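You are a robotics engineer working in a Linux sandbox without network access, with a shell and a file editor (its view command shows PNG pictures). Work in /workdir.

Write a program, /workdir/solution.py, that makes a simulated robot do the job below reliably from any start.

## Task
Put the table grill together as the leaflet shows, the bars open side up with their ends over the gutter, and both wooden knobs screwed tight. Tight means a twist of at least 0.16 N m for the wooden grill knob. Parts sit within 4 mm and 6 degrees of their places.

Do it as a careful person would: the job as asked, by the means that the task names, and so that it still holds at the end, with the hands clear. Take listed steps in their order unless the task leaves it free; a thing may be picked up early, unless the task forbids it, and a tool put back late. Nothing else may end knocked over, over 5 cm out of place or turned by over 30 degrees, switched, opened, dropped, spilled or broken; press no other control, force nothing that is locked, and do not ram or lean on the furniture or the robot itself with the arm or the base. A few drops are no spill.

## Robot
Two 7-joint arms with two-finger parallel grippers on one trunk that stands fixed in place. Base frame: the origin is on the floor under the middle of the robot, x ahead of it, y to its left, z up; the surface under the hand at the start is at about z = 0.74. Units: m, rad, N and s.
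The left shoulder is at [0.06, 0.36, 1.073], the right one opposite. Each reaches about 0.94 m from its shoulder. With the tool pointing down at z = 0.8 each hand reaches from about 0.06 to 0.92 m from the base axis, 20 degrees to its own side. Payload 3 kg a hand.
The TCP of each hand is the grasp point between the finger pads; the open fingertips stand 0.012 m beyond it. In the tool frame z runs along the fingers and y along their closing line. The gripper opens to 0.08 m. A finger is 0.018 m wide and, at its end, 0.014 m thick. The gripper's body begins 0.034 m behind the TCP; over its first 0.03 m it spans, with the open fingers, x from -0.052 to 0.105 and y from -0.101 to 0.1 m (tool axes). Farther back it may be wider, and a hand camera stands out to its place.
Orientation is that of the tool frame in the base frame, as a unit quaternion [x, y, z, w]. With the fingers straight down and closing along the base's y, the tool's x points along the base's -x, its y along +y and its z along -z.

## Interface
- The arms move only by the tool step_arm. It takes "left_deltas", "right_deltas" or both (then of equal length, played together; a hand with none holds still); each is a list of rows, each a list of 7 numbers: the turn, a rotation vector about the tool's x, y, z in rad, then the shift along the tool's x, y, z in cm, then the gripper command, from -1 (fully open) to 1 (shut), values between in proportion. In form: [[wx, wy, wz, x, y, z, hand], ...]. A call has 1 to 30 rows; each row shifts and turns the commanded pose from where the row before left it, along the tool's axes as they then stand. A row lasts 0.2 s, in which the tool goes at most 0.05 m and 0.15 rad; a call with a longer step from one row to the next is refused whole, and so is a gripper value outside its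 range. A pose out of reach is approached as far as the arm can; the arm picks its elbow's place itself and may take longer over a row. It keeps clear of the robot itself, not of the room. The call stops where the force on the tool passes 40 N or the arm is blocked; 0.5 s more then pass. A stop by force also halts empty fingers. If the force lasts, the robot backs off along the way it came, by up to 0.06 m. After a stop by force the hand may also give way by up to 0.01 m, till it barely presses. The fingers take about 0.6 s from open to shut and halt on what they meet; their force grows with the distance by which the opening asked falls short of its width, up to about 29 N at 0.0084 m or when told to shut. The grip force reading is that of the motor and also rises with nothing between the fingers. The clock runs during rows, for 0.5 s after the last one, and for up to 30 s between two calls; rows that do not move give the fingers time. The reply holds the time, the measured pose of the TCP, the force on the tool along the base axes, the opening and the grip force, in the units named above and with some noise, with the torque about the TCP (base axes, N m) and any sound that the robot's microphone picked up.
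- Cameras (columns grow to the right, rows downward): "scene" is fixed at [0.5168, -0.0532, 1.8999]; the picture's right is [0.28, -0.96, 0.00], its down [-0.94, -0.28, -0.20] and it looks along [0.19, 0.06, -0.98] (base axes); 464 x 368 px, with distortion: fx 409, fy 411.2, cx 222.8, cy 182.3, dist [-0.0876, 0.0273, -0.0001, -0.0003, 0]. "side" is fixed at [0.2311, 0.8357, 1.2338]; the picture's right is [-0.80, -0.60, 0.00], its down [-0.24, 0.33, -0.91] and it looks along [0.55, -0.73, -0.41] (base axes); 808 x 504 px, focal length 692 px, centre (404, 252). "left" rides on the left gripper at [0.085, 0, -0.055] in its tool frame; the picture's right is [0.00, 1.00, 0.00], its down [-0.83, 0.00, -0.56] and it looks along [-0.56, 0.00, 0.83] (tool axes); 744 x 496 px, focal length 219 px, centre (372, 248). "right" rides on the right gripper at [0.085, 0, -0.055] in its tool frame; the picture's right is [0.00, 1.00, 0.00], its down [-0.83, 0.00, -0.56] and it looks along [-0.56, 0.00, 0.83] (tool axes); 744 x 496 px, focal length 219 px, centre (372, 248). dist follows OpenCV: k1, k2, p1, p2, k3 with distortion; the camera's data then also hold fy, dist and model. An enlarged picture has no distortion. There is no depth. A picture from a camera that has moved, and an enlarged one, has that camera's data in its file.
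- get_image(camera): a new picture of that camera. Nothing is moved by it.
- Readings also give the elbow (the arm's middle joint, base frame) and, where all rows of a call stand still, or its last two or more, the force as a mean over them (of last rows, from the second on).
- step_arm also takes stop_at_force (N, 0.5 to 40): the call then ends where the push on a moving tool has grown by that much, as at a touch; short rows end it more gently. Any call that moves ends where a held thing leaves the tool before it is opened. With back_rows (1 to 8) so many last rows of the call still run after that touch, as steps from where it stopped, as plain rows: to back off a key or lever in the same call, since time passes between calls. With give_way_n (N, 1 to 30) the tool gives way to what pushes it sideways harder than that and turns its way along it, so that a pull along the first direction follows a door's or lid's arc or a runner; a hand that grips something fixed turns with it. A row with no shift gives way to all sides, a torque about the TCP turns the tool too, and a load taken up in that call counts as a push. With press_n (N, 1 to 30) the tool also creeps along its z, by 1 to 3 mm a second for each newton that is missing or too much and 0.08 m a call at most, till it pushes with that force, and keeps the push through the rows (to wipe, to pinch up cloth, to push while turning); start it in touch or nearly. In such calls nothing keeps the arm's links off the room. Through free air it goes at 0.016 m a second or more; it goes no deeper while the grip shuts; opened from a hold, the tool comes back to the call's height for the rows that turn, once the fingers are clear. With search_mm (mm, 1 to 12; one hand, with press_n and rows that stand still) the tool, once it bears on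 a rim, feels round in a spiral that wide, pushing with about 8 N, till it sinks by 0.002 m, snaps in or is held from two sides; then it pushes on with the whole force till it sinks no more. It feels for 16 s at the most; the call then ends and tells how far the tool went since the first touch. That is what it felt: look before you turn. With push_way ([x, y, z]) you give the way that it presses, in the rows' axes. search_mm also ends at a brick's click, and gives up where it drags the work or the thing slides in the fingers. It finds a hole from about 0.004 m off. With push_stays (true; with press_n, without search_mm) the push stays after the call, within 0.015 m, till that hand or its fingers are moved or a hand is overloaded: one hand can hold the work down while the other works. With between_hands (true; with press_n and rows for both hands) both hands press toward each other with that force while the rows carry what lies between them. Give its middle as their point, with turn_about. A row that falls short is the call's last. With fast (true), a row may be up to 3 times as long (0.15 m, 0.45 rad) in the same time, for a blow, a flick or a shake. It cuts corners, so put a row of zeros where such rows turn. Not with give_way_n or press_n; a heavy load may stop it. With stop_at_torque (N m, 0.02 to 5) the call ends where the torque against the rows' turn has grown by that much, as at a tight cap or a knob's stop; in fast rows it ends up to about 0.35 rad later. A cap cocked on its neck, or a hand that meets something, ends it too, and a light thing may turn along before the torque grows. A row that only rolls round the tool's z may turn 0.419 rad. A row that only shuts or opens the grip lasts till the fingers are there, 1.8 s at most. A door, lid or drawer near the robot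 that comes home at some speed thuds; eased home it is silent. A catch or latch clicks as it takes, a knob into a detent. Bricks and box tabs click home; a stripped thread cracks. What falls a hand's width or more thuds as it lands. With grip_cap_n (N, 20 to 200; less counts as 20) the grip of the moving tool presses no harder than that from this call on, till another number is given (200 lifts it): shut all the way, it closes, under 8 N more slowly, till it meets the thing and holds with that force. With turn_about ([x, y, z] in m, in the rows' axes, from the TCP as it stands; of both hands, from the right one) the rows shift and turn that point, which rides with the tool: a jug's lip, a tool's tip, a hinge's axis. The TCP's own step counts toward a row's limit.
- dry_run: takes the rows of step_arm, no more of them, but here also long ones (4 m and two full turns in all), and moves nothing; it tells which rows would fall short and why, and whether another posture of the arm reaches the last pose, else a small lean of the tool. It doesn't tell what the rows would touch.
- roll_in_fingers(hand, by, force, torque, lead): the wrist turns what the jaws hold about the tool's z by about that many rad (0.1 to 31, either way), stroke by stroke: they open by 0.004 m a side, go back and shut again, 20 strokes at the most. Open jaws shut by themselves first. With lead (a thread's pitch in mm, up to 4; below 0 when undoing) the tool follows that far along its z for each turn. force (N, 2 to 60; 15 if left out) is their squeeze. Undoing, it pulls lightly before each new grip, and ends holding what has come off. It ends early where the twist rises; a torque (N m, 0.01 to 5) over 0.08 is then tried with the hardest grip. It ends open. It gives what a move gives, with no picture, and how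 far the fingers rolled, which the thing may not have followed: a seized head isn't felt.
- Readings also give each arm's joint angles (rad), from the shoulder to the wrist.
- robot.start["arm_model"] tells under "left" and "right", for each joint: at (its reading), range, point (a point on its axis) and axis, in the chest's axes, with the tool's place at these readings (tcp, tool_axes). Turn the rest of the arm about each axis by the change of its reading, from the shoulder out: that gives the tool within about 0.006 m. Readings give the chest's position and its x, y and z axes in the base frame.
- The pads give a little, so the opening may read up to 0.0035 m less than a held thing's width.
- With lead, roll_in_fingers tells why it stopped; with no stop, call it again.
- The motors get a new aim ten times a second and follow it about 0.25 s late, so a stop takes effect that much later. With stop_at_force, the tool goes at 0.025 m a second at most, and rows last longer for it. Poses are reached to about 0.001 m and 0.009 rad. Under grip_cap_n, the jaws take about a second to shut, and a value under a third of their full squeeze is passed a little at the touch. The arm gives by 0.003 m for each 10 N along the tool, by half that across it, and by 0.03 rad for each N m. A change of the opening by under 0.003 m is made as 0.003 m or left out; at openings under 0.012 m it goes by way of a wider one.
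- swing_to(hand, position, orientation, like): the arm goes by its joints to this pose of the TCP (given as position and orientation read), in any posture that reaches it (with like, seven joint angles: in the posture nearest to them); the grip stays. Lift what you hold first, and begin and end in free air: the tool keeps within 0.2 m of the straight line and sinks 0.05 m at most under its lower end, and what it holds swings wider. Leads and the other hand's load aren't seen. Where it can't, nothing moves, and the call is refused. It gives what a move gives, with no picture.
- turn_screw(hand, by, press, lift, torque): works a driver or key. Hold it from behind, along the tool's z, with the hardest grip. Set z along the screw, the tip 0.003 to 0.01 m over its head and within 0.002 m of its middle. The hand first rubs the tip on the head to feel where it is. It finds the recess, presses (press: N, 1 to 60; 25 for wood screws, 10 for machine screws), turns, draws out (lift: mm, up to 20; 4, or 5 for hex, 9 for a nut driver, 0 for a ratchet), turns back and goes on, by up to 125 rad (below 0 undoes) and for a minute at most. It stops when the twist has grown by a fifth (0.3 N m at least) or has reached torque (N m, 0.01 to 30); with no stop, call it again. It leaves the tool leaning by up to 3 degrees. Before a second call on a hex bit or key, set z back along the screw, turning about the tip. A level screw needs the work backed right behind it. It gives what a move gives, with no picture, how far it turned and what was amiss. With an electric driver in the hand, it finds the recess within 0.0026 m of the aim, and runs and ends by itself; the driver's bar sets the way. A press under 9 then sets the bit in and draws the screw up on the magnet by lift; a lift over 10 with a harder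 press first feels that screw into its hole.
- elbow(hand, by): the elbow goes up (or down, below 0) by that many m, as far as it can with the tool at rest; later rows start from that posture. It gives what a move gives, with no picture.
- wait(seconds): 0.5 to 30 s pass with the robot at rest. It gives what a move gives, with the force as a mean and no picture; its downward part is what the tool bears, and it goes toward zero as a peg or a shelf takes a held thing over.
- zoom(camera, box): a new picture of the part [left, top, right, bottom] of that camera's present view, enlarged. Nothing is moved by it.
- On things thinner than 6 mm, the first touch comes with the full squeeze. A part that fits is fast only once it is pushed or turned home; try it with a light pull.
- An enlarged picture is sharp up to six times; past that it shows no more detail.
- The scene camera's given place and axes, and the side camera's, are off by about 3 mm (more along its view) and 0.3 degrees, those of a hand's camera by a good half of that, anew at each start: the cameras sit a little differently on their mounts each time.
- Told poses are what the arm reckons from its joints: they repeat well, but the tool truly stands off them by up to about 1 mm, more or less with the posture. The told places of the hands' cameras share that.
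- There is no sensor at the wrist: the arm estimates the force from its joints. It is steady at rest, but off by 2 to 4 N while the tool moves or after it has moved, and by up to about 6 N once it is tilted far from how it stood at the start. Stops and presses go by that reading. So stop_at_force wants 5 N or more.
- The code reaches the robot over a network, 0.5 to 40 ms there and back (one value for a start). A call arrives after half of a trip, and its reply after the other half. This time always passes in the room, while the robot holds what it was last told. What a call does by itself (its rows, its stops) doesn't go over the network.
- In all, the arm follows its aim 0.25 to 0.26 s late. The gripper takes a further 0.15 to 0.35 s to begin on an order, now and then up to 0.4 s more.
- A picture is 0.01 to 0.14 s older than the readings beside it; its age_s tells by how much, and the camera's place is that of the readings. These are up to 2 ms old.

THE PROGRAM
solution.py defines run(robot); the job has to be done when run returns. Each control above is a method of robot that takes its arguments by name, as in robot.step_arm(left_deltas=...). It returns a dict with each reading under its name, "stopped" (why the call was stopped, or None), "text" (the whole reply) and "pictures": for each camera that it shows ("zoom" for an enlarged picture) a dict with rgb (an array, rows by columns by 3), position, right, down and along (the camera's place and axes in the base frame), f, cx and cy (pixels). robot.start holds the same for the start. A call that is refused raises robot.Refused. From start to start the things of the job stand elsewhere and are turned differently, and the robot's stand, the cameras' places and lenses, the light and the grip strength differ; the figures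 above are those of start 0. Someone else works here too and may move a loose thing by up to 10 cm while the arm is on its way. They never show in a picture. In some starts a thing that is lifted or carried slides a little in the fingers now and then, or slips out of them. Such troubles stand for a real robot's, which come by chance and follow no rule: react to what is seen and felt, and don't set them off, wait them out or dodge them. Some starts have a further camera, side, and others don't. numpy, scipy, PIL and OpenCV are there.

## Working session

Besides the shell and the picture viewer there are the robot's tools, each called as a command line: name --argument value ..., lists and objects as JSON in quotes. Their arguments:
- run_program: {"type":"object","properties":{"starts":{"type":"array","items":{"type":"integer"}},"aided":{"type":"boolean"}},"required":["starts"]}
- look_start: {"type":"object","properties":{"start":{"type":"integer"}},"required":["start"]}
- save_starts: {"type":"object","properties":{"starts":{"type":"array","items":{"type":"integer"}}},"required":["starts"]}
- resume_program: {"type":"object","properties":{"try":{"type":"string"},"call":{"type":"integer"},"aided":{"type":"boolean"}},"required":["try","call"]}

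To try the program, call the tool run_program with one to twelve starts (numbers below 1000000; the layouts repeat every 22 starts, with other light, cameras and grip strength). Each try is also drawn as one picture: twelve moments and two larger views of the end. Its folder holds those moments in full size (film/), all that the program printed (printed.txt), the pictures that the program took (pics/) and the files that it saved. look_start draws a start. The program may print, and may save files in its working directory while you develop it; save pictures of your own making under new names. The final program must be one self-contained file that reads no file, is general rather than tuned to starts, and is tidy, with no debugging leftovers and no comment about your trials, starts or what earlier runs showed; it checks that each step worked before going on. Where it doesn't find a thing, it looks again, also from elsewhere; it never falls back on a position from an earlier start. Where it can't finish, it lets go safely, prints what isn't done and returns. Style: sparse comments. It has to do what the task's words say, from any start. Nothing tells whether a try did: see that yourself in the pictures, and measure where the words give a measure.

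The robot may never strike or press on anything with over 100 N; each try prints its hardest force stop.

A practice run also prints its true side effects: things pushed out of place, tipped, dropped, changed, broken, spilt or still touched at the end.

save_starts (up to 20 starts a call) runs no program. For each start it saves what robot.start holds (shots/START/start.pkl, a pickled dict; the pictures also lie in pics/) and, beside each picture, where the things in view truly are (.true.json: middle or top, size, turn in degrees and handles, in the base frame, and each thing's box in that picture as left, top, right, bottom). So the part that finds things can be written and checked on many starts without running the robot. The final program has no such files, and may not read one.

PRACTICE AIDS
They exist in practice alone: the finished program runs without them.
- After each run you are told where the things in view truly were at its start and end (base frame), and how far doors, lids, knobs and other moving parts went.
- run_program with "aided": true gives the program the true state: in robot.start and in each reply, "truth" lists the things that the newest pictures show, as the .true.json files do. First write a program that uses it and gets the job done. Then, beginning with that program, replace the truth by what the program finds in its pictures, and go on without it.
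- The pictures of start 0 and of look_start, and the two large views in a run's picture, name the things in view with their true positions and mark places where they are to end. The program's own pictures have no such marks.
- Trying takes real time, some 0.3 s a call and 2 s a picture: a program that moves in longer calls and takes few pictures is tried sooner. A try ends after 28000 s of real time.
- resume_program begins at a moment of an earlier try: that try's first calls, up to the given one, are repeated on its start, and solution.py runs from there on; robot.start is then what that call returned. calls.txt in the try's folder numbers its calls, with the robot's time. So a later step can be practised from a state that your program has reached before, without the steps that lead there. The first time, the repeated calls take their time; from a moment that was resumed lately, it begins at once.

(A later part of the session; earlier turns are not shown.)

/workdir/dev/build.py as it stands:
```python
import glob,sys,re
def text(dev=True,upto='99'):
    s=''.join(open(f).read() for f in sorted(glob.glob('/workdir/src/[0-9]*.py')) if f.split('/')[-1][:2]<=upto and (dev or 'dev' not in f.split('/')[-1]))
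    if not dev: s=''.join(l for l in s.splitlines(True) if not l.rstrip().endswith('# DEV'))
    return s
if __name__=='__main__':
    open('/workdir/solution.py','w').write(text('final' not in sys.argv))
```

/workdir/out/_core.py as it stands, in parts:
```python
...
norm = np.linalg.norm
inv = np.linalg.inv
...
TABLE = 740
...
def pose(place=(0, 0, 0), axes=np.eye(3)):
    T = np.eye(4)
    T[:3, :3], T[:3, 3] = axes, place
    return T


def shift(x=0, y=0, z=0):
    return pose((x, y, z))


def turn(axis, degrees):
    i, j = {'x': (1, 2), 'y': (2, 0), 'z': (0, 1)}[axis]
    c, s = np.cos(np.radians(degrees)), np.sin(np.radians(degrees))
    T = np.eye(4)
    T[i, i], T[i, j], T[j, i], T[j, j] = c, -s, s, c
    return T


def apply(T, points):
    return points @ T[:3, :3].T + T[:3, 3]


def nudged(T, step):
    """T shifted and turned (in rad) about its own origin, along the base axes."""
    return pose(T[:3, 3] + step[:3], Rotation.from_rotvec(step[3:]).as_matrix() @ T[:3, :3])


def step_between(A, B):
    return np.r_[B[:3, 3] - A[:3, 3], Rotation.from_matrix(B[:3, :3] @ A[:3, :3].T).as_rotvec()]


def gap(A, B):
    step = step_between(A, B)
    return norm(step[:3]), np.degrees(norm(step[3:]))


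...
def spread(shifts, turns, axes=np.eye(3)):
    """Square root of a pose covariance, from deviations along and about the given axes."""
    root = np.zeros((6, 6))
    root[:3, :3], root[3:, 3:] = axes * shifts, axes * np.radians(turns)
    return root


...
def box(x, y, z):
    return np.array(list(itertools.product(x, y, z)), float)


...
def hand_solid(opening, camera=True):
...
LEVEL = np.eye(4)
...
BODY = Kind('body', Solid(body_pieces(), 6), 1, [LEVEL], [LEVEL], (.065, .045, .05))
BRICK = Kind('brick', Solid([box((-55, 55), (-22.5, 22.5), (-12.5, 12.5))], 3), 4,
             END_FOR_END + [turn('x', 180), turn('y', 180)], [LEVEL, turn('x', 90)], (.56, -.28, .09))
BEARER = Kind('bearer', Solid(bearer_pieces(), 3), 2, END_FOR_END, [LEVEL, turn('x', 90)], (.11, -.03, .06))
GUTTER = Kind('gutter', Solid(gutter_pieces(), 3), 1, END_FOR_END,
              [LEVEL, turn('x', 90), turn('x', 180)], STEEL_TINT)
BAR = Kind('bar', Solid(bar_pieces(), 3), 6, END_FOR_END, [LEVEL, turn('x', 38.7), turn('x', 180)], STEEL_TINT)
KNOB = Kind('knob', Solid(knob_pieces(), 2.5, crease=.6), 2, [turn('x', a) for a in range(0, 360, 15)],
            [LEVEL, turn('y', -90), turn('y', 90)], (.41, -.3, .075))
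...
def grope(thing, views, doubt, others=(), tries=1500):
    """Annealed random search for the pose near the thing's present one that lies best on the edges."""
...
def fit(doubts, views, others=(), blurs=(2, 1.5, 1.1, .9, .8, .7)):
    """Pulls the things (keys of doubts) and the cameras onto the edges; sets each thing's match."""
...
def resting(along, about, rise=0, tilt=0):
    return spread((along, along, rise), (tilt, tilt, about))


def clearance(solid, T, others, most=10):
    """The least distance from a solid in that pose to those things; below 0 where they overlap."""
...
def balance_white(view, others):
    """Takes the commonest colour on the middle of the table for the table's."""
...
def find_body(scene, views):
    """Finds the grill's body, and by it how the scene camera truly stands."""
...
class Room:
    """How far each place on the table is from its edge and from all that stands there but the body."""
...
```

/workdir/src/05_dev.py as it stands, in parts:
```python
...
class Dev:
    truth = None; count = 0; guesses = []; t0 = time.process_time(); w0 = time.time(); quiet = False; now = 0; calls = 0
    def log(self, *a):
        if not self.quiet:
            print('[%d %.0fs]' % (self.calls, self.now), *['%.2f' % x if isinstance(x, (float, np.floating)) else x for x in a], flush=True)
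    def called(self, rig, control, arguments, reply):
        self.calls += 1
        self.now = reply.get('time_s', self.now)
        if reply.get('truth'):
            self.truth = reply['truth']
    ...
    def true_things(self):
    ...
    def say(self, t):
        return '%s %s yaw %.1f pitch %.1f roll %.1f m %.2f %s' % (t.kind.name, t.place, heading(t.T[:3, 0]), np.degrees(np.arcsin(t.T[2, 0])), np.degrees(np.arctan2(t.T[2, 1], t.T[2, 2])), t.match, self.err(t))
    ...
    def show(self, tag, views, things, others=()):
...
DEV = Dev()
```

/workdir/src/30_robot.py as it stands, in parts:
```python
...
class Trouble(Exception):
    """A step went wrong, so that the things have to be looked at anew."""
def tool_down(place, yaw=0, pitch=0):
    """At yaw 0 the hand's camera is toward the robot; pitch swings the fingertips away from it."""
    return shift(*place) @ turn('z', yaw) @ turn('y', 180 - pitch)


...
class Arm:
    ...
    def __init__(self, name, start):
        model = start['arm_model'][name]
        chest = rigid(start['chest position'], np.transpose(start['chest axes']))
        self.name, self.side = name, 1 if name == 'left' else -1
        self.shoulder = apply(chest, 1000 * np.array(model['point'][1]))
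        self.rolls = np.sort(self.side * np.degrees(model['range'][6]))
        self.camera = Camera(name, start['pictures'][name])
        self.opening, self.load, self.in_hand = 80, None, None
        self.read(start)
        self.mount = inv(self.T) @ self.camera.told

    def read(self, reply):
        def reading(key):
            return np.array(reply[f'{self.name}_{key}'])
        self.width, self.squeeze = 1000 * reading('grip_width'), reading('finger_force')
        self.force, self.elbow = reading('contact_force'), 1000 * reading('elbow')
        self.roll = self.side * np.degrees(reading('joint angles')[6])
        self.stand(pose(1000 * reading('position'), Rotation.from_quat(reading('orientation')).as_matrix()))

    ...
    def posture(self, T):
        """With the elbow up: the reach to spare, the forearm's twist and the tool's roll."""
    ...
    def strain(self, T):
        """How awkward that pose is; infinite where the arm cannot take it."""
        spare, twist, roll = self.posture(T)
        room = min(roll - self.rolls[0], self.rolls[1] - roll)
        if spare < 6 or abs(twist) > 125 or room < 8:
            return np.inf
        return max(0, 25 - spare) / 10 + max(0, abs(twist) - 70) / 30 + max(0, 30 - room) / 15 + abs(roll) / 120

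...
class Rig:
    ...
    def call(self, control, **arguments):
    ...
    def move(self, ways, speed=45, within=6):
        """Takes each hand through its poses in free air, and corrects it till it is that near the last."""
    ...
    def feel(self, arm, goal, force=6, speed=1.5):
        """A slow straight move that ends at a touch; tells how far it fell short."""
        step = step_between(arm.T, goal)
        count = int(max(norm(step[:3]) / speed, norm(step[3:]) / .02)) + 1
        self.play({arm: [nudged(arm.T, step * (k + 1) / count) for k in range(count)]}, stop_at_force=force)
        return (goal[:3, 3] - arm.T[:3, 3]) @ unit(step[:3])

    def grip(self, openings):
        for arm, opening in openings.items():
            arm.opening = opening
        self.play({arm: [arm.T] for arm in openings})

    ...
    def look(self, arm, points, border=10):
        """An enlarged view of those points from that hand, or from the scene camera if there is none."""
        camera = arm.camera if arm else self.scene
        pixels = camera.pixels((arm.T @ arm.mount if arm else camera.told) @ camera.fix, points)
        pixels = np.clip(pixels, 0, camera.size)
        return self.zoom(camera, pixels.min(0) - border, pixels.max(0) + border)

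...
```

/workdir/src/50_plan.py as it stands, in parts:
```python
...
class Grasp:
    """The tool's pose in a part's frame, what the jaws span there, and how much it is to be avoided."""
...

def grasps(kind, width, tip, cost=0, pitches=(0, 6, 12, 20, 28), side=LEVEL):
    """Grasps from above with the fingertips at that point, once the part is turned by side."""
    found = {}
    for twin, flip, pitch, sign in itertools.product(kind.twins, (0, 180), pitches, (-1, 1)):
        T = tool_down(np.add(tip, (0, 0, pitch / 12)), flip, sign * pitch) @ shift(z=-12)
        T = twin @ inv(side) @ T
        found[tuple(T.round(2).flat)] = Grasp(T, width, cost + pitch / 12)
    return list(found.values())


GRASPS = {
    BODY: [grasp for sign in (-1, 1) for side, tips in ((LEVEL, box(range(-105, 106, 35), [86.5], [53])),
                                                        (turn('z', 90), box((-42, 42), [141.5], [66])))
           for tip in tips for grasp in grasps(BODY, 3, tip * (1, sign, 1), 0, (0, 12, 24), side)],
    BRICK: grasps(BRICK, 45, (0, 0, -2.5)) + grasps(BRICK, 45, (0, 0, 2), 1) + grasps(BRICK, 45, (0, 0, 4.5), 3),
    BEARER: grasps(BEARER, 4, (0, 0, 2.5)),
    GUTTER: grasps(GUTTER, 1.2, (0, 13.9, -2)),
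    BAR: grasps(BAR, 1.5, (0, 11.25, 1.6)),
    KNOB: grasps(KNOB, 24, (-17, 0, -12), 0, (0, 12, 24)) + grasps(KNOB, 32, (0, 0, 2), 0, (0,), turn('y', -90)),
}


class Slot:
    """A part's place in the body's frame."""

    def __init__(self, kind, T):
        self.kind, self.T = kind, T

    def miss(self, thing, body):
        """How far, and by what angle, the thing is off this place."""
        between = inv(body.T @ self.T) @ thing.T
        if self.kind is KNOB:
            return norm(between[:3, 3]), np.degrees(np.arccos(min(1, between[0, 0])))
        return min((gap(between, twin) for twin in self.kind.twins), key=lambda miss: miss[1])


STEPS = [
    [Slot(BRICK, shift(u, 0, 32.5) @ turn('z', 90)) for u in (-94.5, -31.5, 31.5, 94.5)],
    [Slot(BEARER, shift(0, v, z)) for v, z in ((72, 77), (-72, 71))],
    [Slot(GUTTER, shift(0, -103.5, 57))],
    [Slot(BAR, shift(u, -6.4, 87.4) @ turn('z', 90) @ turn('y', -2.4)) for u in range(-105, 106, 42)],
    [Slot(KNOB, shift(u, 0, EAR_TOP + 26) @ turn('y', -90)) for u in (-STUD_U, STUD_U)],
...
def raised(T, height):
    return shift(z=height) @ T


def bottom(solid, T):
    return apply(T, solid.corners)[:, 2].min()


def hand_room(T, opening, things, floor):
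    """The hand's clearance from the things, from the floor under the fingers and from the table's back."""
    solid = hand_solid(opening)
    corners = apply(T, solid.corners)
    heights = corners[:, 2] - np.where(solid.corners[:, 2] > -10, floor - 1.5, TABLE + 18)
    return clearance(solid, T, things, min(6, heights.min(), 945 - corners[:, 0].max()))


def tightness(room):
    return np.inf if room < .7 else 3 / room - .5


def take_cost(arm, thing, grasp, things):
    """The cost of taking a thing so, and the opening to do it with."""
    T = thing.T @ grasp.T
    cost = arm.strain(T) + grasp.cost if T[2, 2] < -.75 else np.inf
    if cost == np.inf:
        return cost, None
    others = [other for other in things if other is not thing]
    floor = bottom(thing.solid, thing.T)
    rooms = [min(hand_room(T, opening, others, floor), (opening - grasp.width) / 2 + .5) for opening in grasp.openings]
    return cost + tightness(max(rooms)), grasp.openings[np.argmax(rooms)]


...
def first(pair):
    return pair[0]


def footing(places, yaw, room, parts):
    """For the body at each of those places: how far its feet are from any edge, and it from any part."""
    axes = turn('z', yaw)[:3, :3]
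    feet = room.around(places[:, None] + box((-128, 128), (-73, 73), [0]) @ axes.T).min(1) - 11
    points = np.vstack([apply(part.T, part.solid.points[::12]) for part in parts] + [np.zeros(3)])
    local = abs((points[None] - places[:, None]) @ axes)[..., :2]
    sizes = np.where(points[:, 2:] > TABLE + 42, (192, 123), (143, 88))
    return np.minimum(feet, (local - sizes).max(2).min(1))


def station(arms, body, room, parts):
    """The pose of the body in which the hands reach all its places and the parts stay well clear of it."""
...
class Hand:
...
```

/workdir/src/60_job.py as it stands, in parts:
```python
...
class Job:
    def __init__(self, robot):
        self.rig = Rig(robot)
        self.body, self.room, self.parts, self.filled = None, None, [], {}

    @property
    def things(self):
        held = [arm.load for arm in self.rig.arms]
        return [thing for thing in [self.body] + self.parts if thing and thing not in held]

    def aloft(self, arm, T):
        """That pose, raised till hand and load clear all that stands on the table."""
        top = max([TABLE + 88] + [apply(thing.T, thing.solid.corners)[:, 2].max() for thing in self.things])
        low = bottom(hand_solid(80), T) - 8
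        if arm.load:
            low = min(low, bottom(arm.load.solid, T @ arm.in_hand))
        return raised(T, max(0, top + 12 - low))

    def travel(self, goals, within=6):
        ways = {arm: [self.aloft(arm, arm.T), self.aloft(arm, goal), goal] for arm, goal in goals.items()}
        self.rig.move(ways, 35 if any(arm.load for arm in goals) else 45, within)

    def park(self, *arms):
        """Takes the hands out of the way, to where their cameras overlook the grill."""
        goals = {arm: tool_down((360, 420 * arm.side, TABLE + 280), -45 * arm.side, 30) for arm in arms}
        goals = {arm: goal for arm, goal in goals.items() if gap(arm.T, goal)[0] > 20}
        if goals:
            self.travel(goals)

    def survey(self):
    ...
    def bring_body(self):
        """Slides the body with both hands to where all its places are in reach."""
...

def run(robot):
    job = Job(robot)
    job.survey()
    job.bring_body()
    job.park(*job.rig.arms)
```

run_program --starts '[0,14,7,12]' --aided true

```text
start 0: the program ran to its end; ended at 46 s after 33 calls; force stops 0; side effects: none; picture: runs/011_start0/film.png
truly, at the start (base frame, m): table grill body middle [0.674, 0.047, 0.781], turned -96.0 degrees; grill bar middle [0.816, 0.495, 0.766], turned -90.0 degrees; grill bar middle [0.815, 0.457, 0.766], turned -90.0 degrees; grill bar middle [0.815, 0.419, 0.766], turned -90.0 degrees; grill bar middle [0.815, 0.381, 0.766], turned -90.0 degrees; grill bar middle [0.815, 0.343, 0.766], turned -90.0 degrees; grill bar middle [0.815, 0.305, 0.766], turned -90.0 degrees; notched bearer middle [0.751, -0.209, 0.766], turned 0.0 degrees; notched bearer middle [0.751, -0.246, 0.766], turned 0.0 degrees; grease gutter middle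 [0.751, -0.294, 0.762], turned 0.0 degrees; fire brick middle [0.678, -0.348, 0.763], turned -90.0 degrees; fire brick middle [0.678, -0.412, 0.763], turned -90.0 degrees; fire brick middle [0.822, -0.349, 0.763], turned -90.0 degrees; fire brick middle [0.822, -0.413, 0.763], turned -90.0 degrees; wooden grill knob middle [0.637, 0.431, 0.767], turned 129.0 degrees; wooden grill knob middle [0.637, 0.344, 0.767], turned -73.0 degrees
truly, at the end (base frame, m): table grill body middle [0.634, 0.021, 0.781], turned -90.0 degrees; grill bar middle [0.816, 0.495, 0.766], turned -90.0 degrees; grill bar middle [0.815, 0.457, 0.766], turned -90.0 degrees; grill bar middle [0.815, 0.419, 0.766], turned -90.0 degrees; grill bar middle [0.815, 0.381, 0.766], turned -90.0 degrees; grill bar middle [0.815, 0.343, 0.766], turned -90.0 degrees; grill bar middle [0.815, 0.305, 0.766], turned -90.0 degrees; notched bearer middle [0.751, -0.209, 0.766], turned 0.0 degrees; notched bearer middle [0.751, -0.246, 0.766], turned 0.0 degrees; grease gutter middle [0.751, -0.294, 0.762], turned 0.0 degrees; fire brick middle [0.678, -0.348, 0.763], turned -90.0 degrees; fire brick middle [0.678, -0.412, 0.763], turned -90.0 degrees; fire brick middle [0.822, -0.349, 0.763], turned -90.0 degrees; fire brick middle [0.822, -0.413, 0.763], turned -90.0 degrees; wooden grill knob middle [0.637, 0.431, 0.767], turned 129.0 degrees; wooden grill knob middle [0.637, 0.344, 0.767], turned -73.0 degrees
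[2 4s] pads left 0.68 [-0.2  1.2  0.9]
[3 4s] pads right 0.65 [ 0.1 -0.4  2.8]
[18 12s] survey body [692.5  45.1 740.3] yaw -96.0 pitch 0.0 roll 0.0 m 0.50 err[ 1.1 -0.   0.3] 0 [4, 2, 1, 6, 2]
[18 12s] body way [(692, 45, -95), (650, 20, -90)]
[18 12s] grips [(array([-141.5,  -42. ,   78. ]), 0.0), (array([141.5,  42. ,  78. ]), 0.0)]
[22 28s] body [692.3  45.2 740.6] yaw -96.0 pitch -0.0 roll 0.1 m 0.46 err[0.9 0.1 0.6] 0
[26 36s] walls held [(np.float64(2.9), array(29.2), array([-2.6,  0.5,  2.1])), (np.float64(2.9), array(29.1), array([-0.2,  0.1,  1.6]))]
[27 38s] slid None [(np.float64(2.9), array(28.9), array([3.5, 3.4, 1.4]), (np.float64(2.7479290957260187), np.float64(0.16342765253421232))), (np.float64(2.9), array(29.4), array([7.9, 3.4, 1. ]), (np.float64(1.9004912506610745), np.float64(0.36879624812556755)))]
[32 40s] body [651.9  21.5 740.4] yaw -90.1 pitch -0.0 roll 0.1 m 0.48 err[0.4 0.5 0.4] 0 (np.float64(2.4096393218265098), np.float64(0.15715319844474093))

start 14: the program ran to its end; ended at 63 s after 35 calls; force stops 0; side effects: none; picture: runs/011_start14/film.png
truly, at the start (base frame, m): table grill body middle [0.77, 0.033, 0.781], turned 178.0 degrees; grill bar middle [0.833, 0.484, 0.766], turned -87.0 degrees; grill bar middle [0.835, 0.446, 0.766], turned -87.0 degrees; grill bar middle [0.837, 0.408, 0.766], turned -87.0 degrees; grill bar middle [0.839, 0.37, 0.766], turned -87.0 degrees; grill bar middle [0.841, 0.332, 0.766], turned -87.0 degrees; grill bar middle [0.844, 0.294, 0.766], turned -87.0 degrees; notched bearer middle [0.8, -0.205, 0.766], turned 0.0 degrees; notched bearer middle [0.8, -0.242, 0.766], turned 0.0 degrees; grease gutter middle [0.8, -0.29, 0.762], turned 0.0 degrees; fire brick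 middle [0.728, -0.344, 0.763], turned -90.0 degrees; fire brick middle [0.728, -0.408, 0.763], turned -90.0 degrees; fire brick middle [0.872, -0.344, 0.763], turned -90.0 degrees; fire brick middle [0.872, -0.408, 0.763], turned -90.0 degrees; wooden grill knob middle [0.641, 0.475, 0.767], turned 28.0 degrees; wooden grill knob middle [0.694, 0.209, 0.756], turned -86.0 degrees
truly, at the end (base frame, m): table grill body middle [0.667, -0.005, 0.781], turned -93.0 degrees; grill bar middle [0.833, 0.484, 0.766], turned -87.0 degrees; grill bar middle [0.835, 0.446, 0.766], turned -87.0 degrees; grill bar middle [0.837, 0.408, 0.766], turned -87.0 degrees; grill bar middle [0.839, 0.37, 0.766], turned -87.0 degrees; grill bar middle [0.841, 0.332, 0.766], turned -87.0 degrees; grill bar middle [0.844, 0.294, 0.766], turned -87.0 degrees; notched bearer middle [0.8, -0.205, 0.766], turned 0.0 degrees; notched bearer middle [0.8, -0.242, 0.766], turned 0.0 degrees; grease gutter middle [0.8, -0.29, 0.762], turned 0.0 degrees; fire brick middle [0.728, -0.344, 0.763], turned -90.0 degrees; fire brick middle [0.728, -0.408, 0.763], turned -90.0 degrees; fire brick middle [0.872, -0.344, 0.763], turned -90.0 degrees; fire brick middle [0.872, -0.408, 0.763], turned -90.0 degrees; wooden grill knob middle [0.641, 0.475, 0.767], turned 28.0 degrees; wooden grill knob middle [0.694, 0.209, 0.756], turned -86.0 degrees
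[2 4s] pads left 0.67 [-0.3  0.7  0.6]
[3 4s] pads right 0.67 [ 0.9 -0.1  2.5]
[18 12s] survey body [770.1  15.5 740.6] yaw 178.2 pitch 0.0 roll 0.0 m 0.48 err[0.7 0.  0.6] 0 [4, 2, 1, 6, 2]
[18 12s] body way [(770, 15, 178), (738, -2, 178), (744, -2, -166), (744, -2, -151), (738, -2, -136), (732, -2, -121), (702, -8, -106), (680, -10, -90)]
[18 12s] grips [(array([ -0. , -86.5,  65. ]), 0.0), (array([105. ,  86.5,  65. ]), 0.0)]
[23 38s] body [770.1  16.3 740.8] yaw 178.1 pitch -0.1 roll -0.0 m 0.43 err[0.7 0.8 0.8] 0
[27 45s] walls held [(np.float64(2.9), array(21.4), array([-1.2, -1.2, -0.3])), (np.float64(2.9), array(21.1), array([-0.3, -3.1,  1.5]))]
[29 54s] slid None [(np.float64(3.8), array(21.), array([10. ,  1.1, -0.7]), (np.float64(4.61231406229277), np.float64(0.660603949401863))), (np.float64(3.8), array(20.5), array([-7.9, -1.3,  1.3]), (np.float64(1.38211354691744), np.float64(0.8658096784846135)))]
[34 57s] body [684.1  -6.6 740.8] yaw -93.2 pitch -0.1 roll -0.0 m 0.45 err[-0.3 -0.7  0.8] 0 (np.float64(5.341657495383755), np.float64(3.24233456685154))

start 7: the program ran to its end; ended at 47 s after 33 calls; force stops 0; side effects: none; picture: runs/011_start7/film.png
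truly, at the start (base frame, m): table grill body middle [0.803, 0.036, 0.781], turned 88.0 degrees; grill bar middle [0.837, 0.491, 0.766], turned -91.0 degrees; grill bar middle [0.837, 0.453, 0.766], turned -91.0 degrees; grill bar middle [0.836, 0.415, 0.766], turned -91.0 degrees; grill bar middle [0.835, 0.377, 0.766], turned -91.0 degrees; grill bar middle [0.834, 0.339, 0.766], turned -91.0 degrees; grill bar middle [0.834, 0.301, 0.766], turned -91.0 degrees; notched bearer middle [0.8, -0.205, 0.766], turned 0.0 degrees; notched bearer middle [0.8, -0.242, 0.766], turned 0.0 degrees; grease gutter middle [0.8, -0.29, 0.762], turned 0.0 degrees; fire brick middle [0.728, -0.344, 0.763], turned -90.0 degrees; fire brick middle [0.728, -0.408, 0.763], turned -90.0 degrees; fire brick middle [0.872, -0.344, 0.763], turned -90.0 degrees; fire brick middle [0.872, -0.408, 0.763], turned -90.0 degrees; wooden grill knob middle [0.626, 0.263, 0.756], turned -109.0 degrees; wooden grill knob middle [0.657, 0.339, 0.767], turned -123.0 degrees
truly, at the end (base frame, m): table grill body middle [0.68, 0.011, 0.781], turned 90.0 degrees; grill bar middle [0.837, 0.491, 0.766], turned -91.0 degrees; grill bar middle [0.837, 0.453, 0.766], turned -91.0 degrees; grill bar middle [0.836, 0.415, 0.766], turned -91.0 degrees; grill bar middle [0.835, 0.377, 0.766], turned -91.0 degrees; grill bar middle [0.834, 0.339, 0.766], turned -91.0 degrees; grill bar middle [0.834, 0.301, 0.766], turned -91.0 degrees; notched bearer middle [0.8, -0.205, 0.766], turned 0.0 degrees; notched bearer middle [0.8, -0.242, 0.766], turned 0.0 degrees; grease gutter middle [0.8, -0.29, 0.762], turned 0.0 degrees; fire brick middle [0.728, -0.344, 0.763], turned -90.0 degrees; fire brick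 middle [0.728, -0.408, 0.763], turned -90.0 degrees; fire brick middle [0.872, -0.344, 0.763], turned -90.0 degrees; fire brick middle [0.872, -0.408, 0.763], turned -90.0 degrees; wooden grill knob middle [0.626, 0.263, 0.756], turned -109.0 degrees; wooden grill knob middle [0.657, 0.339, 0.767], turned -123.0 degrees
[2 4s] pads left 0.66 [0.4 0.1 0.3]
[3 4s] pads right 0.68 [-0.1  1.   0.3]
[18 12s] survey body [786.1  36.2 739.5] yaw 87.6 pitch 0.0 roll 0.0 m 0.49 err[ 0.6 -0.4 -0.5] 0 [4, 2, 1, 6, 2]
[18 12s] body way [(786, 36, 87), (660, 10, 90)]
[18 12s] grips [(array([141.5,  42. ,  78. ]), 0.0), (array([-141.5,   42. ,   78. ]), 0.0)]
[22 29s] body [786.1  36.1 739.3] yaw 87.6 pitch 0.0 roll -0.1 m 0.48 err[ 0.6 -0.5 -0.7] 0
[26 36s] walls held [(np.float64(2.9), array(30.), array([ 1.5, -1.5,  0.5])), (np.float64(3.0), array(29.6), array([ 1.6,  0. , -1.5]))]
[27 40s] slid None [(np.float64(3.0), array(30.), array([5.9, 0.9, 0.1]), (np.float64(1.6472566864586746), np.float64(0.26384426402505246))), (np.float64(3.0), array(30.3), array([ 5.5,  3.7, -0.6]), (np.float64(1.7827319453969286), np.float64(0.5294172264035916)))]
[32 42s] body [662.2  10.6 739.5] yaw 90.1 pitch 0.0 roll -0.1 m 0.50 err[-0.3 -0.4 -0.5] 0 (np.float64(2.320837711311711), np.float64(0.1503956838737404))

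start 12: the program ran to its end; ended at 70 s after 34 calls; force stops 0; side effects: none; picture: runs/011_start12/film.png
truly, at the start (base frame, m): table grill body middle [0.738, 0.041, 0.781], turned -1.0 degrees; grill bar middle [0.796, 0.442, 0.766], turned -102.0 degrees; grill bar middle [0.788, 0.404, 0.766], turned -102.0 degrees; grill bar middle [0.78, 0.367, 0.766], turned -102.0 degrees; grill bar middle [0.772, 0.33, 0.766], turned -102.0 degrees; grill bar middle [0.764, 0.293, 0.766], turned -102.0 degrees; grill bar middle [0.756, 0.256, 0.766], turned -102.0 degrees; notched bearer middle [0.726, -0.257, 0.766], turned 0.0 degrees; notched bearer middle [0.726, -0.294, 0.766], turned 0.0 degrees; grease gutter middle [0.727, -0.342, 0.762], turned 0.0 degrees; fire brick middle [0.655, -0.396, 0.763], turned -90.0 degrees; fire brick middle [0.655, -0.46, 0.763], turned -90.0 degrees; fire brick middle [0.799, -0.396, 0.763], turned -90.0 degrees; fire brick middle [0.799, -0.46, 0.763], turned -90.0 degrees; wooden grill knob middle [0.581, 0.439, 0.76], turned 108.0 degrees; wooden grill knob middle [0.608, 0.18, 0.756], turned 92.0 degrees
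truly, at the end (base frame, m): table grill body middle [0.664, -0.031, 0.781], turned -89.0 degrees; grill bar middle [0.796, 0.442, 0.766], turned -102.0 degrees; grill bar middle [0.788, 0.404, 0.766], turned -102.0 degrees; grill bar middle [0.78, 0.367, 0.766], turned -102.0 degrees; grill bar middle [0.772, 0.33, 0.766], turned -102.0 degrees; grill bar middle [0.764, 0.293, 0.766], turned -102.0 degrees; grill bar middle [0.756, 0.256, 0.766], turned -102.0 degrees; notched bearer middle [0.726, -0.257, 0.766], turned 0.0 degrees; notched bearer middle [0.726, -0.294, 0.766], turned 0.0 degrees; grease gutter middle [0.727, -0.342, 0.762], turned 0.0 degrees; fire brick middle [0.655, -0.396, 0.763], turned -90.0 degrees; fire brick middle [0.655, -0.46, 0.763], turned -90.0 degrees; fire brick middle [0.799, -0.396, 0.763], turned -90.0 degrees; fire brick middle [0.799, -0.46, 0.763], turned -90.0 degrees; wooden grill knob middle [0.581, 0.439, 0.76], turned 108.0 degrees; wooden grill knob middle [0.608, 0.18, 0.756], turned 92.0 degrees
[2 4s] pads left 0.66 [-1.5  0.8 -2.8]
[3 4s] pads right 0.65 [-0.4  2.5  2.4]
[17 12s] survey body [738.7  58.4 739.7] yaw -0.8 pitch 0.0 roll 0.0 m 0.46 err[ 0.4 -0.1 -0.3] 0 [4, 2, 1, 6, 1]
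[17 12s] body way [(738, 58, 0), (690, -26, 0), (690, -26, -15), (696, -26, -30), (696, -26, -45), (684, -26, -60), (680, -30, -90)]
[17 12s] grips [(array([-70. ,  86.5,  65. ]), 0.0), (array([ 67.5, -86.5,  65.7]), 1.0)]
[22 44s] body [738.1  57.9 740.1] yaw -0.8 pitch -0.1 roll -0.0 m 0.45 err[-0.2 -0.6  0.1] 0
[26 51s] walls held [(np.float64(3.1), array(29.9), array([-0.8,  0.3,  0.7])), (np.float64(2.9), array(30.4), array([-0.6,  0.6,  0.2]))]
[28 62s] slid None [(np.float64(3.1), array(30.2), array([-4.5,  1.2,  2.3]), (np.float64(0.4312153867208249), np.float64(0.9717267242360828))), (np.float64(3.1), array(30.3), array([ 7.4,  0.6, -0.3]), (np.float64(2.914759369568477), np.float64(0.8619502376799542)))]
[33 64s] body [680.9 -30.4 740.3] yaw -89.0 pitch -0.0 roll -0.0 m 0.45 err[-0.6  0.2  0.3] 0 (np.float64(1.1318367678343324), np.float64(1.013048291546832))
```

```bash
cd /workdir && python3 - <<'EOF'
s=open('src/05_dev.py').read()
s=s.replace("""            print('[%d %.0fs]' % (self.calls, self.now), *['%.2f' % x if isinstance(x, (float, np.floating)) else x for x in a], flush=True)""",
"""            print('[%d %.0fs]' % (self.calls, self.now), *map(self.fmt, a), file=open('log.txt', 'a'))
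    def fmt(self, x):
        if isinstance(x, (float, np.floating)) or isinstance(x, np.ndarray) and x.ndim == 0: return '%.2f' % x
        if isinstance(x, (list, tuple)): return '(' + ' '.join(map(self.fmt, x)) + ')'
        return str(x)""")
open('src/05_dev.py','w').write(s)

s=open('src/50_plan.py').read()
old=s[s.index("def grasps("):s.index("class Slot")]
s=s.replace(old,'''def grasps(kind, width, tip, cost=0, pitches=(0, 6, 12, 20, 28), side=LEVEL):
    """Grasps from above with the fingertips at that point, once the part is turned by side."""
    found = []
    for flip, pitch, sign in itertools.product((0, 180), pitches, (-1, 1)):
        T = inv(side) @ tool_down(np.add(tip, (0, 0, pitch / 12)), flip, sign * pitch) @ shift(z=-12)
        if not any(np.allclose(twin @ T, grasp.T) for twin in kind.twins for grasp in found):
            found.append(Grasp(T, width, cost + pitch / 12))
    return found


GRASPS = {
    BODY: [grasp for sign in (-1, 1) for side, tips in ((LEVEL, box(range(-105, 106, 35), [86.5], [53])),
                                                        (turn('z', 90), box((-42, 42), [141.5], [66])))
           for tip in tips for grasp in grasps(BODY, 3, tip * (1, sign, 1), 0, (0, 12, 24), side)],
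    BRICK: grasps(BRICK, 45, (0, 0, -2.5)) + grasps(BRICK, 45, (0, 0, 2), .5) + grasps(BRICK, 45, (0, 0, 4.5), 2),
    BEARER: grasps(BEARER, 4, (0, 0, 2.5)),
    GUTTER: grasps(GUTTER, 1.2, (0, 13.9, -2)),
    BAR: grasps(BAR, 1.5, (0, 11.25, 1.6)),
    KNOB: (grasps(KNOB, 24, (-17, 0, -12), 0, (0, 15)) + grasps(KNOB, 32, (11, 0, -12), 0, (0, 15))
           + grasps(KNOB, 32, (0, 0, 2), 0, (0,), turn('y', -90))),
}


''')
old=s[s.index("def take_cost("):s.index("def footing(")]
s=s.replace(old,'''def first(items):
    return items[0]


def pose_cost(arm, T):
    return arm.strain(T) + 6 * abs(T[2, 1]) if T[2, 2] < -.75 else np.inf


def take_cost(arm, T, grasp, thing, things):
    """The cost of taking a thing with the tool in that pose, and the opening to do it with."""
    cost = pose_cost(arm, T)
    if cost == np.inf:
        return cost, None
    others = [other for other in things if other is not thing]
    floor = bottom(thing.solid, thing.T)
    rooms = [min(hand_room(T, opening, others, floor), (opening - grasp.width) / 2 + .5) for opening in grasp.openings]
    return cost + tightness(max(rooms)), grasp.openings[np.argmax(rooms)]


def give_cost(arm, kind, goal, grasp, things):
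    """The cost of leaving a part in its place, how high above that to let go, and the pose for it."""
    options = [(np.inf, 0, goal)]
    for cost, T in sorted(((pose_cost(arm, goal @ twin @ grasp.T), goal @ twin) for twin in kind.twins), key=first):
        for drop in (0, 1.5, 3, 4.5):
            if cost + drop / 2 < min(options, key=first)[0]:
                room = hand_room(raised(T @ grasp.T, drop), grasp.release, things, TABLE)
                options.append((cost + drop / 2 + tightness(room), drop, T))
    return min(options, key=first)


def meeting(tools, ceiling, body):
    """The cost and pose of a part in free air in which each arm reaches its tool pose in the part's frame."""
    left, right = (tools[arm][:3, 2] for arm in sorted(tools, key=lambda arm: -arm.side))
    level = pose(axes=Rotation.align_vectors([0, 1, 0], right - left)[0].as_matrix())
    options = []
    for yaw, lean, roll in itertools.product((0, -25, 25), (0, -25, 25), range(0, 360, 30)):
        R = turn('z', yaw) @ turn('x', lean) @ turn('y', roll) @ level
        if max((R @ T)[2, 2] for T in tools.values()) < .2:
            low = min(bottom(hand_solid(50), R @ T) for T in tools.values())
            for place in ((660, 250), (660, -250), (640, 180), (640, -180), (660, 0)):
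                M = shift(*place, ceiling + 20 - low) @ R
                cost = sum(max(arm.strain(M @ T), arm.strain(M @ T @ shift(z=-70))) for arm, T in tools.items())
                over = (abs(apply(inv(body.T), M[:3, 3])[:2]) < (200, 140)).all()
                options.append((cost + (M[2, 3] - TABLE) / 80 + over, M))
    return min(options + [(np.inf, None)], key=first)


class Route:
    """How a part gets into a slot: straight, or passed from hand to hand where its grasp won't do."""

    def __init__(self, job, slot):
        self.job, self.kind, self.goal, self.known = job, slot.kind, job.body.T @ slot.T, {}

    def onward(self, arm, held, passes):
        """The cost from that hold on, and the other hand's (twin, grasp) if the part has to be passed."""
        if (arm, held, passes) not in self.known:
            if passes == 0:
                step = give_cost(arm, self.kind, self.goal, held, self.job.things)[0], None
            else:
                step = self.onward(arm, held, 0)
                step = step if step[0] < np.inf else self.passing(arm, held, passes)
            self.known[arm, held, passes] = step
        return self.known[arm, held, passes]

    def passing(self, arm, held, passes):
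        other, options = self.job.rig.other(arm), []
        for grasp in GRASPS[self.kind]:
            cost = self.onward(other, grasp, passes - 1)[0] + grasp.cost + 5
            for twin in self.kind.twins[::6 if self.kind is KNOB else 1] * (cost < np.inf):
                T = twin @ grasp.T
                if T[:3, 2] @ held.T[:3, 2] < .4:
                    room = clearance(hand_solid(grasp.openings[-1]), T, [Hand(held.openings[-1], held.T)], 12)
                    options.append((cost + tightness(room / 2 - 1) - .5 * T[:3, 2] @ held.T[:3, 2], twin, grasp))
        for cost, twin, grasp in sorted(options, key=first)[:4]:
            if cost < np.inf:
                cost += meeting({arm: held.T, other: twin @ grasp.T}, self.job.ceiling, self.job.body)[0]
            if cost < np.inf:
                return cost, (twin, grasp)
        return np.inf, None

    def takes(self, things):
        """Each way to take one of the things: (cost, arm, thing, twin, grasp, opening)."""
        for thing, arm in itertools.product(things, self.job.rig.arms):
            way = norm(thing.place - self.goal[:3, 3]) / 300
            for twin, grasp in itertools.product(self.kind.twins, GRASPS[self.kind]):
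                cost, opening = take_cost(arm, thing.T @ twin @ grasp.T, grasp, thing, self.job.things)
                if cost < np.inf:
                    yield cost + grasp.cost + way, arm, thing, twin, grasp, opening

    def best_take(self, things):
        takes = sorted(self.takes(things), key=first)
        for passes in range(3):
            best = np.inf, None
            for cost, arm, thing, twin, grasp, opening in takes:
                if cost + 5 * passes < best[0]:
                    best = min(best, (cost + self.onward(arm, grasp, passes)[0], (arm, thing, twin, grasp, opening)),
                               key=first)
            if best[1]:
                DEV.log('plan', best[0], 'passes', passes, best[1][0].name, best[1][3].T[:3, 3], 'opening', best[1][4])  # DEV
                return best[1]


''')
open('src/50_plan.py','w').write(s)

s=open('src/60_job.py').read()
old=s[s.index("    def aloft("):s.index("    def travel(")]
s=s.replace(old,'''    @property
    def ceiling(self):
        return max([TABLE + 88] + [apply(thing.T, thing.solid.corners)[:, 2].max() for thing in self.things])

    def aloft(self, arm, T):
        """That pose, raised till hand and load clear all that stands on the table."""
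        low = bottom(hand_solid(80), T) - 8
        if arm.load:
            low = min(low, bottom(arm.load.solid, T @ arm.in_hand))
        return raised(T, max(0, self.ceiling + 12 - low))

''')
s=s.replace("        ways = {arm: [self.aloft(arm, arm.T), self.aloft(arm, goal), goal] for arm, goal in goals.items()}\n","        ways = {arm: [self.aloft(arm, arm.T), self.aloft(arm, goal), goal] for arm, goal in goals.items()}\n")
s=s[:s.index("\n\ndef run(robot)")]+'''
    def sight_part(self, arm, thing, views):
        """Adds a view from that hand, and fits the thing and its neighbours to all the views."""
        views.append(self.rig.look(arm, apply(thing.T, thing.solid.corners), 30))
        near = [part for part in self.parts if part in self.things and part is not thing
                and clearance(thing.solid, thing.T, [part], 40) < 40]
        grope(thing, views, resting(2, 8 if thing.kind is KNOB else 1.2, 2, 1.5), self.things, tries=800)
        fit({part: resting(1.5, 3 if part.kind is KNOB else 1, 1.5, 1.5) for part in [thing] + near}, views, self.things)
        DEV.log('  seen', DEV.say(thing), thing.error[:3])  # DEV
        if thing.match < .25:
            raise Trouble(f'the {thing.kind.name} is not where it was')

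    def pick(self, arm, thing, twin, grasp, opening):
        rig, views = self.rig, []
        thing.T, arm.opening = thing.T @ twin, opening
        self.park(rig.other(arm))
        self.travel({arm: raised(thing.T @ grasp.T, 110)})
        self.sight_part(arm, thing, views)
        rig.move({arm: [raised(thing.T @ grasp.T, 45)]})
        self.sight_part(arm, thing, views)
        DEV.show('pick', views, [thing], self.things)  # DEV
        T = thing.T @ grasp.T
        cost, opening = take_cost(arm, T, grasp, thing, self.things)
        if cost == np.inf:
            raise Trouble(f'no room to take the {thing.kind.name} so')
        arm.opening = opening
        rig.move({arm: [raised(T, 20)]}, within=.7)
        short = rig.feel(arm, T, 7, 2.5)
        DEV.log('  down', short, step_between(T, arm.T)[:3], arm.force, arm.width)  # DEV
        if short > 3:
            raise Trouble(f'the fingers did not get round the {thing.kind.name}')
        self.close(arm, thing, grasp)
        rig.move({arm: [raised(arm.T, 30)]}, 15)

    def close(self, arm, thing, grasp):
        self.rig.grip({arm: 0})
        DEV.log('  shut', arm.width, arm.squeeze, arm.force)  # DEV
        if not -4 < arm.width - grasp.width < 2.5:
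            raise Trouble(f'the {thing.kind.name} is not in the fingers as it should be')
        slack = step_between(inv(grasp.T), inv(arm.T) @ thing.T) * (1, 0, 1, 0, 1, 0)
        arm.load, arm.in_hand, arm.grasp = thing, nudged(inv(grasp.T), slack), grasp

    def release(self, arm):
        arm.load = None
        self.rig.grip({arm: arm.grasp.release})

    def sight_load(self, arm, views, also={}):
        """Finds how the load truly lies in the fingers."""
        load, axes = arm.load, arm.T[:3, :3]
        load.T = arm.T @ arm.in_hand
        grope(load, views, spread((3, .6, 2), (1.5, 3, .5), axes), self.things, tries=1000)
        fit({load: spread((2, .5, 1.5), (1.5, 2, .5), axes), **also}, views, self.things)
        DEV.log('  held', DEV.say(load), 'slid', step_between(arm.in_hand, inv(arm.T) @ load.T) * (1, 1, 1, 57, 57, 57), load.error[:3])  # DEV
        arm.in_hand = inv(arm.T) @ load.T
        if load.match < .2:
            raise Trouble(f'the {load.kind.name} is not in the fingers as it should be')

    def pass_on(self, giver, twin, grasp):
        rig, taker, thing = self.rig, self.rig.other(giver), giver.load
        held, taken = inv(giver.in_hand), twin @ grasp.T
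        cost, M = meeting({giver: held, taker: taken}, self.ceiling, self.body)
        if M is None:
            raise Trouble('the hands cannot meet')
        DEV.log('meeting', cost, M[:3, 3], [(a.name, (M @ T)[:3, 2], (M @ T)[:3, 0], a.posture(M @ T)) for a, T in ((giver, held), (taker, taken))])  # DEV
        taker.opening = grasp.openings[-1]
        self.travel({giver: M @ held})
        self.travel({taker: M @ taken @ shift(z=-70)})
        views = [rig.look(arm, apply(thing.T, thing.solid.corners), 25) for arm in (taker, giver)]
        self.sight_load(giver, views)
        DEV.show('meet', views, [thing])  # DEV
        T = thing.T @ taken
        rig.move({taker: [T @ shift(z=-35)]}, within=.8)
        short = rig.feel(taker, T, 7, 4)
        DEV.log('  in', short, step_between(T, taker.T)[:3], taker.force, giver.force)  # DEV
        if short > 3:
            raise Trouble('the hands did not meet')
        seen, giver.load = thing.T, None
        thing.T = seen @ twin
        try:
            self.close(taker, thing, grasp)
        except Trouble:
            giver.load = thing
            raise
        rig.grip({giver: giver.grasp.openings[-1]})
        rig.move({giver: [giver.T @ shift(z=-70)]}, 20)
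        self.park(giver)

    def line_up(self, arm, slot):
        """Brings the load over its place as the cameras show both; gives the tool's pose for letting go."""
        rig, body, load = self.rig, self.body, arm.load

        def aim():
            held = Grasp(inv(arm.in_hand), arm.grasp.width, 0)
            cost, drop, goal = give_cost(arm, slot.kind, body.T @ slot.T, held, self.things)
            if cost == np.inf:
                raise Trouble(f'the {slot.kind.name} cannot be put in as it is held')
            return raised(goal @ held.T, drop)

        self.travel({arm: raised(aim(), 34)})
        for _ in range(3):
            points = np.r_[apply(load.T, load.solid.corners), apply(body.T @ slot.T, load.solid.corners)]
            points = np.r_[points, apply(body.T, box((-145, 145), (-90, 90), (20, 82)))] if load.kind is not KNOB else points
            views = [rig.look(looker, points, 15) for looker in (arm, rig.other(arm), None)]
            others = self.things + [load]
            grope(body, views, resting(2, .5), others, tries=500)
            fit({body: resting(1, .3, .5, .1)}, views, others)
            DEV.log('  ', DEV.say(body))  # DEV
            if body.match < .25:
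                raise Trouble('the body is not where it was')
            self.sight_load(arm, views, {body: resting(1, .3, .5, .1)})
            DEV.show('over', views, [load, body], self.things)  # DEV
            T = aim()
            far, angle = gap(arm.T, raised(T, 34))
            rig.move({arm: [raised(T, 34)]}, within=.6)
            if far < 5 and angle < 3:
                return T
        raise Trouble(f'the {slot.kind.name} does not stay put in the fingers')

    def put_in(self, arm, slot):
        rig, load = self.rig, arm.load
        T = self.line_up(arm, slot)
        short = rig.feel(arm, raised(T, 6), 7, 2.5)
        DEV.log('  lowered', short, step_between(T, arm.T)[:3], arm.force)  # DEV
        if short < 2:
            short = rig.feel(arm, T, 6, 1.2)
            DEV.log('  lowered', short, step_between(T, arm.T)[:3], arm.force)  # DEV
        self.release(arm)
        rig.move({arm: [raised(arm.T, 60)]}, 20)
        points = np.r_[apply(load.T, load.solid.corners), apply(self.body.T, box((-145, 145), (-90, 90), (20, 82)))]
        views = [rig.look(looker, points, 15) for looker in (arm, rig.other(arm))]
        load.T = self.body.T @ slot.T
        fit({self.body: resting(1, .3, .5, .1)}, views, self.things)
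        grope(load, views, resting(2, 1, 2, 2), self.things, tries=800)
        fit({load: resting(2, 1, 2, 2), self.body: resting(1, .3, .5, .1)}, views, self.things)
        DEV.log('  left', DEV.say(load), 'miss', slot.miss(load, self.body), (inv(self.body.T @ slot.T) @ load.T)[:3, 3])  # DEV
        DEV.show('left', views, [load, self.body], self.things)  # DEV
        self.filled[slot] = load

    def screw_on(self, arm, slot):
        rig, load = self.rig, arm.load
        T = self.line_up(arm, slot)
        short = rig.feel(arm, T, 6, 1.2)
        DEV.log('  lowered', short, step_between(T, arm.T)[:3], arm.force)  # DEV
        for _ in range(3):
            reply = rig.call('roll_in_fingers', hand=arm.name, by=31, force=15, torque=.25, lead=1.25)
            DEV.log('  rolled', step_between(T, arm.T)[:3], arm.force, arm.width, arm.roll)  # DEV
            views = [rig.look(looker, apply(self.body.T @ slot.T, load.solid.corners), 15) for looker in (arm, rig.other(arm))]
            DEV.show('rolled', views, [self.body])  # DEV
        arm.opening, arm.load = 50, None
        rig.grip({arm: 50})
        load.T = self.body.T @ slot.T
        rig.move({arm: [raised(arm.T, 60)]}, 20)
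        self.filled[slot] = load

    def fill(self, slot):
        loose = [part for part in self.parts if part.kind is slot.kind and part not in self.filled.values()]
        DEV.log('== fill', slot.kind.name, slot.T[:3, 3])  # DEV
        route = Route(self, slot)
        take = route.best_take(loose)
        if not take:
            raise Trouble(f'no {slot.kind.name} can be taken')
        self.pick(*take)
        arm = take[0]
        for passes in (2, 1):
            step = route.onward(arm, arm.grasp, passes)[1]
            if step:
                self.pass_on(arm, *step)
                arm = self.rig.other(arm)
        (self.screw_on if slot.kind is KNOB else self.put_in)(arm, slot)


def run(robot):
    job = Job(robot)
    job.survey()
    job.bring_body()
    for step in STEPS[DEV.first_step:]:
        for slot in sorted(step, key=lambda slot: apply(job.body.T, slot.T[:3, 3])[1]):
            job.fill(slot)
    job.park(*job.rig.arms)
'''
open('src/60_job.py','w').write(s)
s=open('src/05_dev.py').read()
s=s.replace("truth = None;","first_step = 4; truth = None;")
open('src/05_dev.py','w').write(s)
s=open('src/30_robot.py').read()
s=s.replace("self.opening, self.load, self.in_hand = 80, None, None","self.opening, self.load, self.in_hand, self.grasp = 80, None, None, None")
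open('src/30_robot.py','w').write(s)
EOF
python3 dev/build.py; cd dev; cat > t_plan.py <<'EOF'
from off import *
class R:
    def __init__(s,n): s.start=pickle.load(open(f'../shots/{n}/start.pkl','rb'))
DEV.log=lambda *a:print('   ',*map(DEV.fmt,a))
for n in map(int,sys.argv[1:]):
    V=load(n); sc=V['scene']; hv=[V[k] for k in ('watchl','watchr','topl','topr','midl','midr')]
    b=find_body(sc,hv); balance_white(sc,[b]); job=Job(R(n)); job.body=b
    job.parts=[t for t in DEV.true_things() if t.kind is not BODY]
    b.T=station(job.rig.arms,b,Room(sc,b),job.parts); print(n,b.place)
    for step in STEPS:
        for slot in sorted(step, key=lambda slot: apply(job.body.T, slot.T[:3, 3])[1]):
            t0=time.time(); loose=[p for p in job.parts if p.kind is slot.kind and p not in job.filled.values()]
            take=Route(job,slot).best_take(loose)
            print('       ',slot.kind.name,take and take[1].place,'%.1fs'%(time.time()-t0))
            th=take[1] if take else loose[0]; th.T=b.T@slot.T; job.filled[slot]=th
EOF
python3 t_plan.py 0 | paste - -
```

```text
0 [650.    20.   740.42]	        brick None 1.1s
    plan 2.63 passes 0 right [-0.   0.   9.5] opening 59	        brick [ 678. -412.  763.] 0.4s
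    plan 3.68 passes 0 right [-0.   0.   9.5] opening 50	        brick [ 822. -413.  763.] 0.2s
        brick None 0.6s	    plan 1.95 passes 0 right [-0.   0.  14.5] opening 18
        bearer [ 751. -246.  766.] 0.2s	    plan 4.01 passes 0 right [ 2.49  0.   15.24] opening 7
        bearer [ 751. -209.  766.] 0.1s	    plan 1.74 passes 0 right [-0.  13.9 10. ] opening 12
        gutter [ 751. -294.  762.] 0.1s	    plan 1.83 passes 0 left [ 0.   11.25 13.6 ] opening 12
        bar [815. 305. 766.] 0.4s	    plan 2.30 passes 0 left [-0.   11.25 13.6 ] opening 12
        bar [816. 495. 766.] 0.4s	    plan 2.00 passes 0 left [-0.   11.25 13.6 ] opening 12
        bar [815. 457. 766.] 0.3s	    plan 1.71 passes 0 left [-0.   11.25 13.6 ] opening 12
        bar [815. 419. 766.] 0.2s	    plan 1.42 passes 0 left [-0.   11.25 13.6 ] opening 12
        bar [815. 381. 766.] 0.1s	    plan 1.16 passes 0 left [-0.   11.25 13.6 ] opening 12
        bar [815. 343. 766.] 0.1s	Traceback (most recent call last):
  File "/workdir/dev/t_plan.py", line 13, in <module>
    take=Route(job,slot).best_take(loose)
  File "/workdir/out/_core.py", line 1204, in best_take
    best = min(best, (cost + self.onward(arm, grasp, passes)[0], (arm, thing, twin, grasp, opening)),
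                             ~~~~~~~~~~~^^^^^^^^^^^^^^^^^^^^
  File "/workdir/out/_core.py", line 1169, in onward
    step = step if step[0] < np.inf else self.passing(arm, held, passes)
                                         ~~~~~~~~~~~~^^^^^^^^^^^^^^^^^^^
  File "/workdir/out/_core.py", line 1177, in passing
    for twin in self.kind.twins[::6 if self.kind is KNOB else 1] * (cost < np.inf):
                ~~~~~~~~~~~~~~~~~~~~~~~~~~~~~~~~~~~~~~~~~~~~~~~~~^~~~~~~~~~~~~~~~~
TypeError: can't multiply sequence by non-int of type 'numpy.bool'
```

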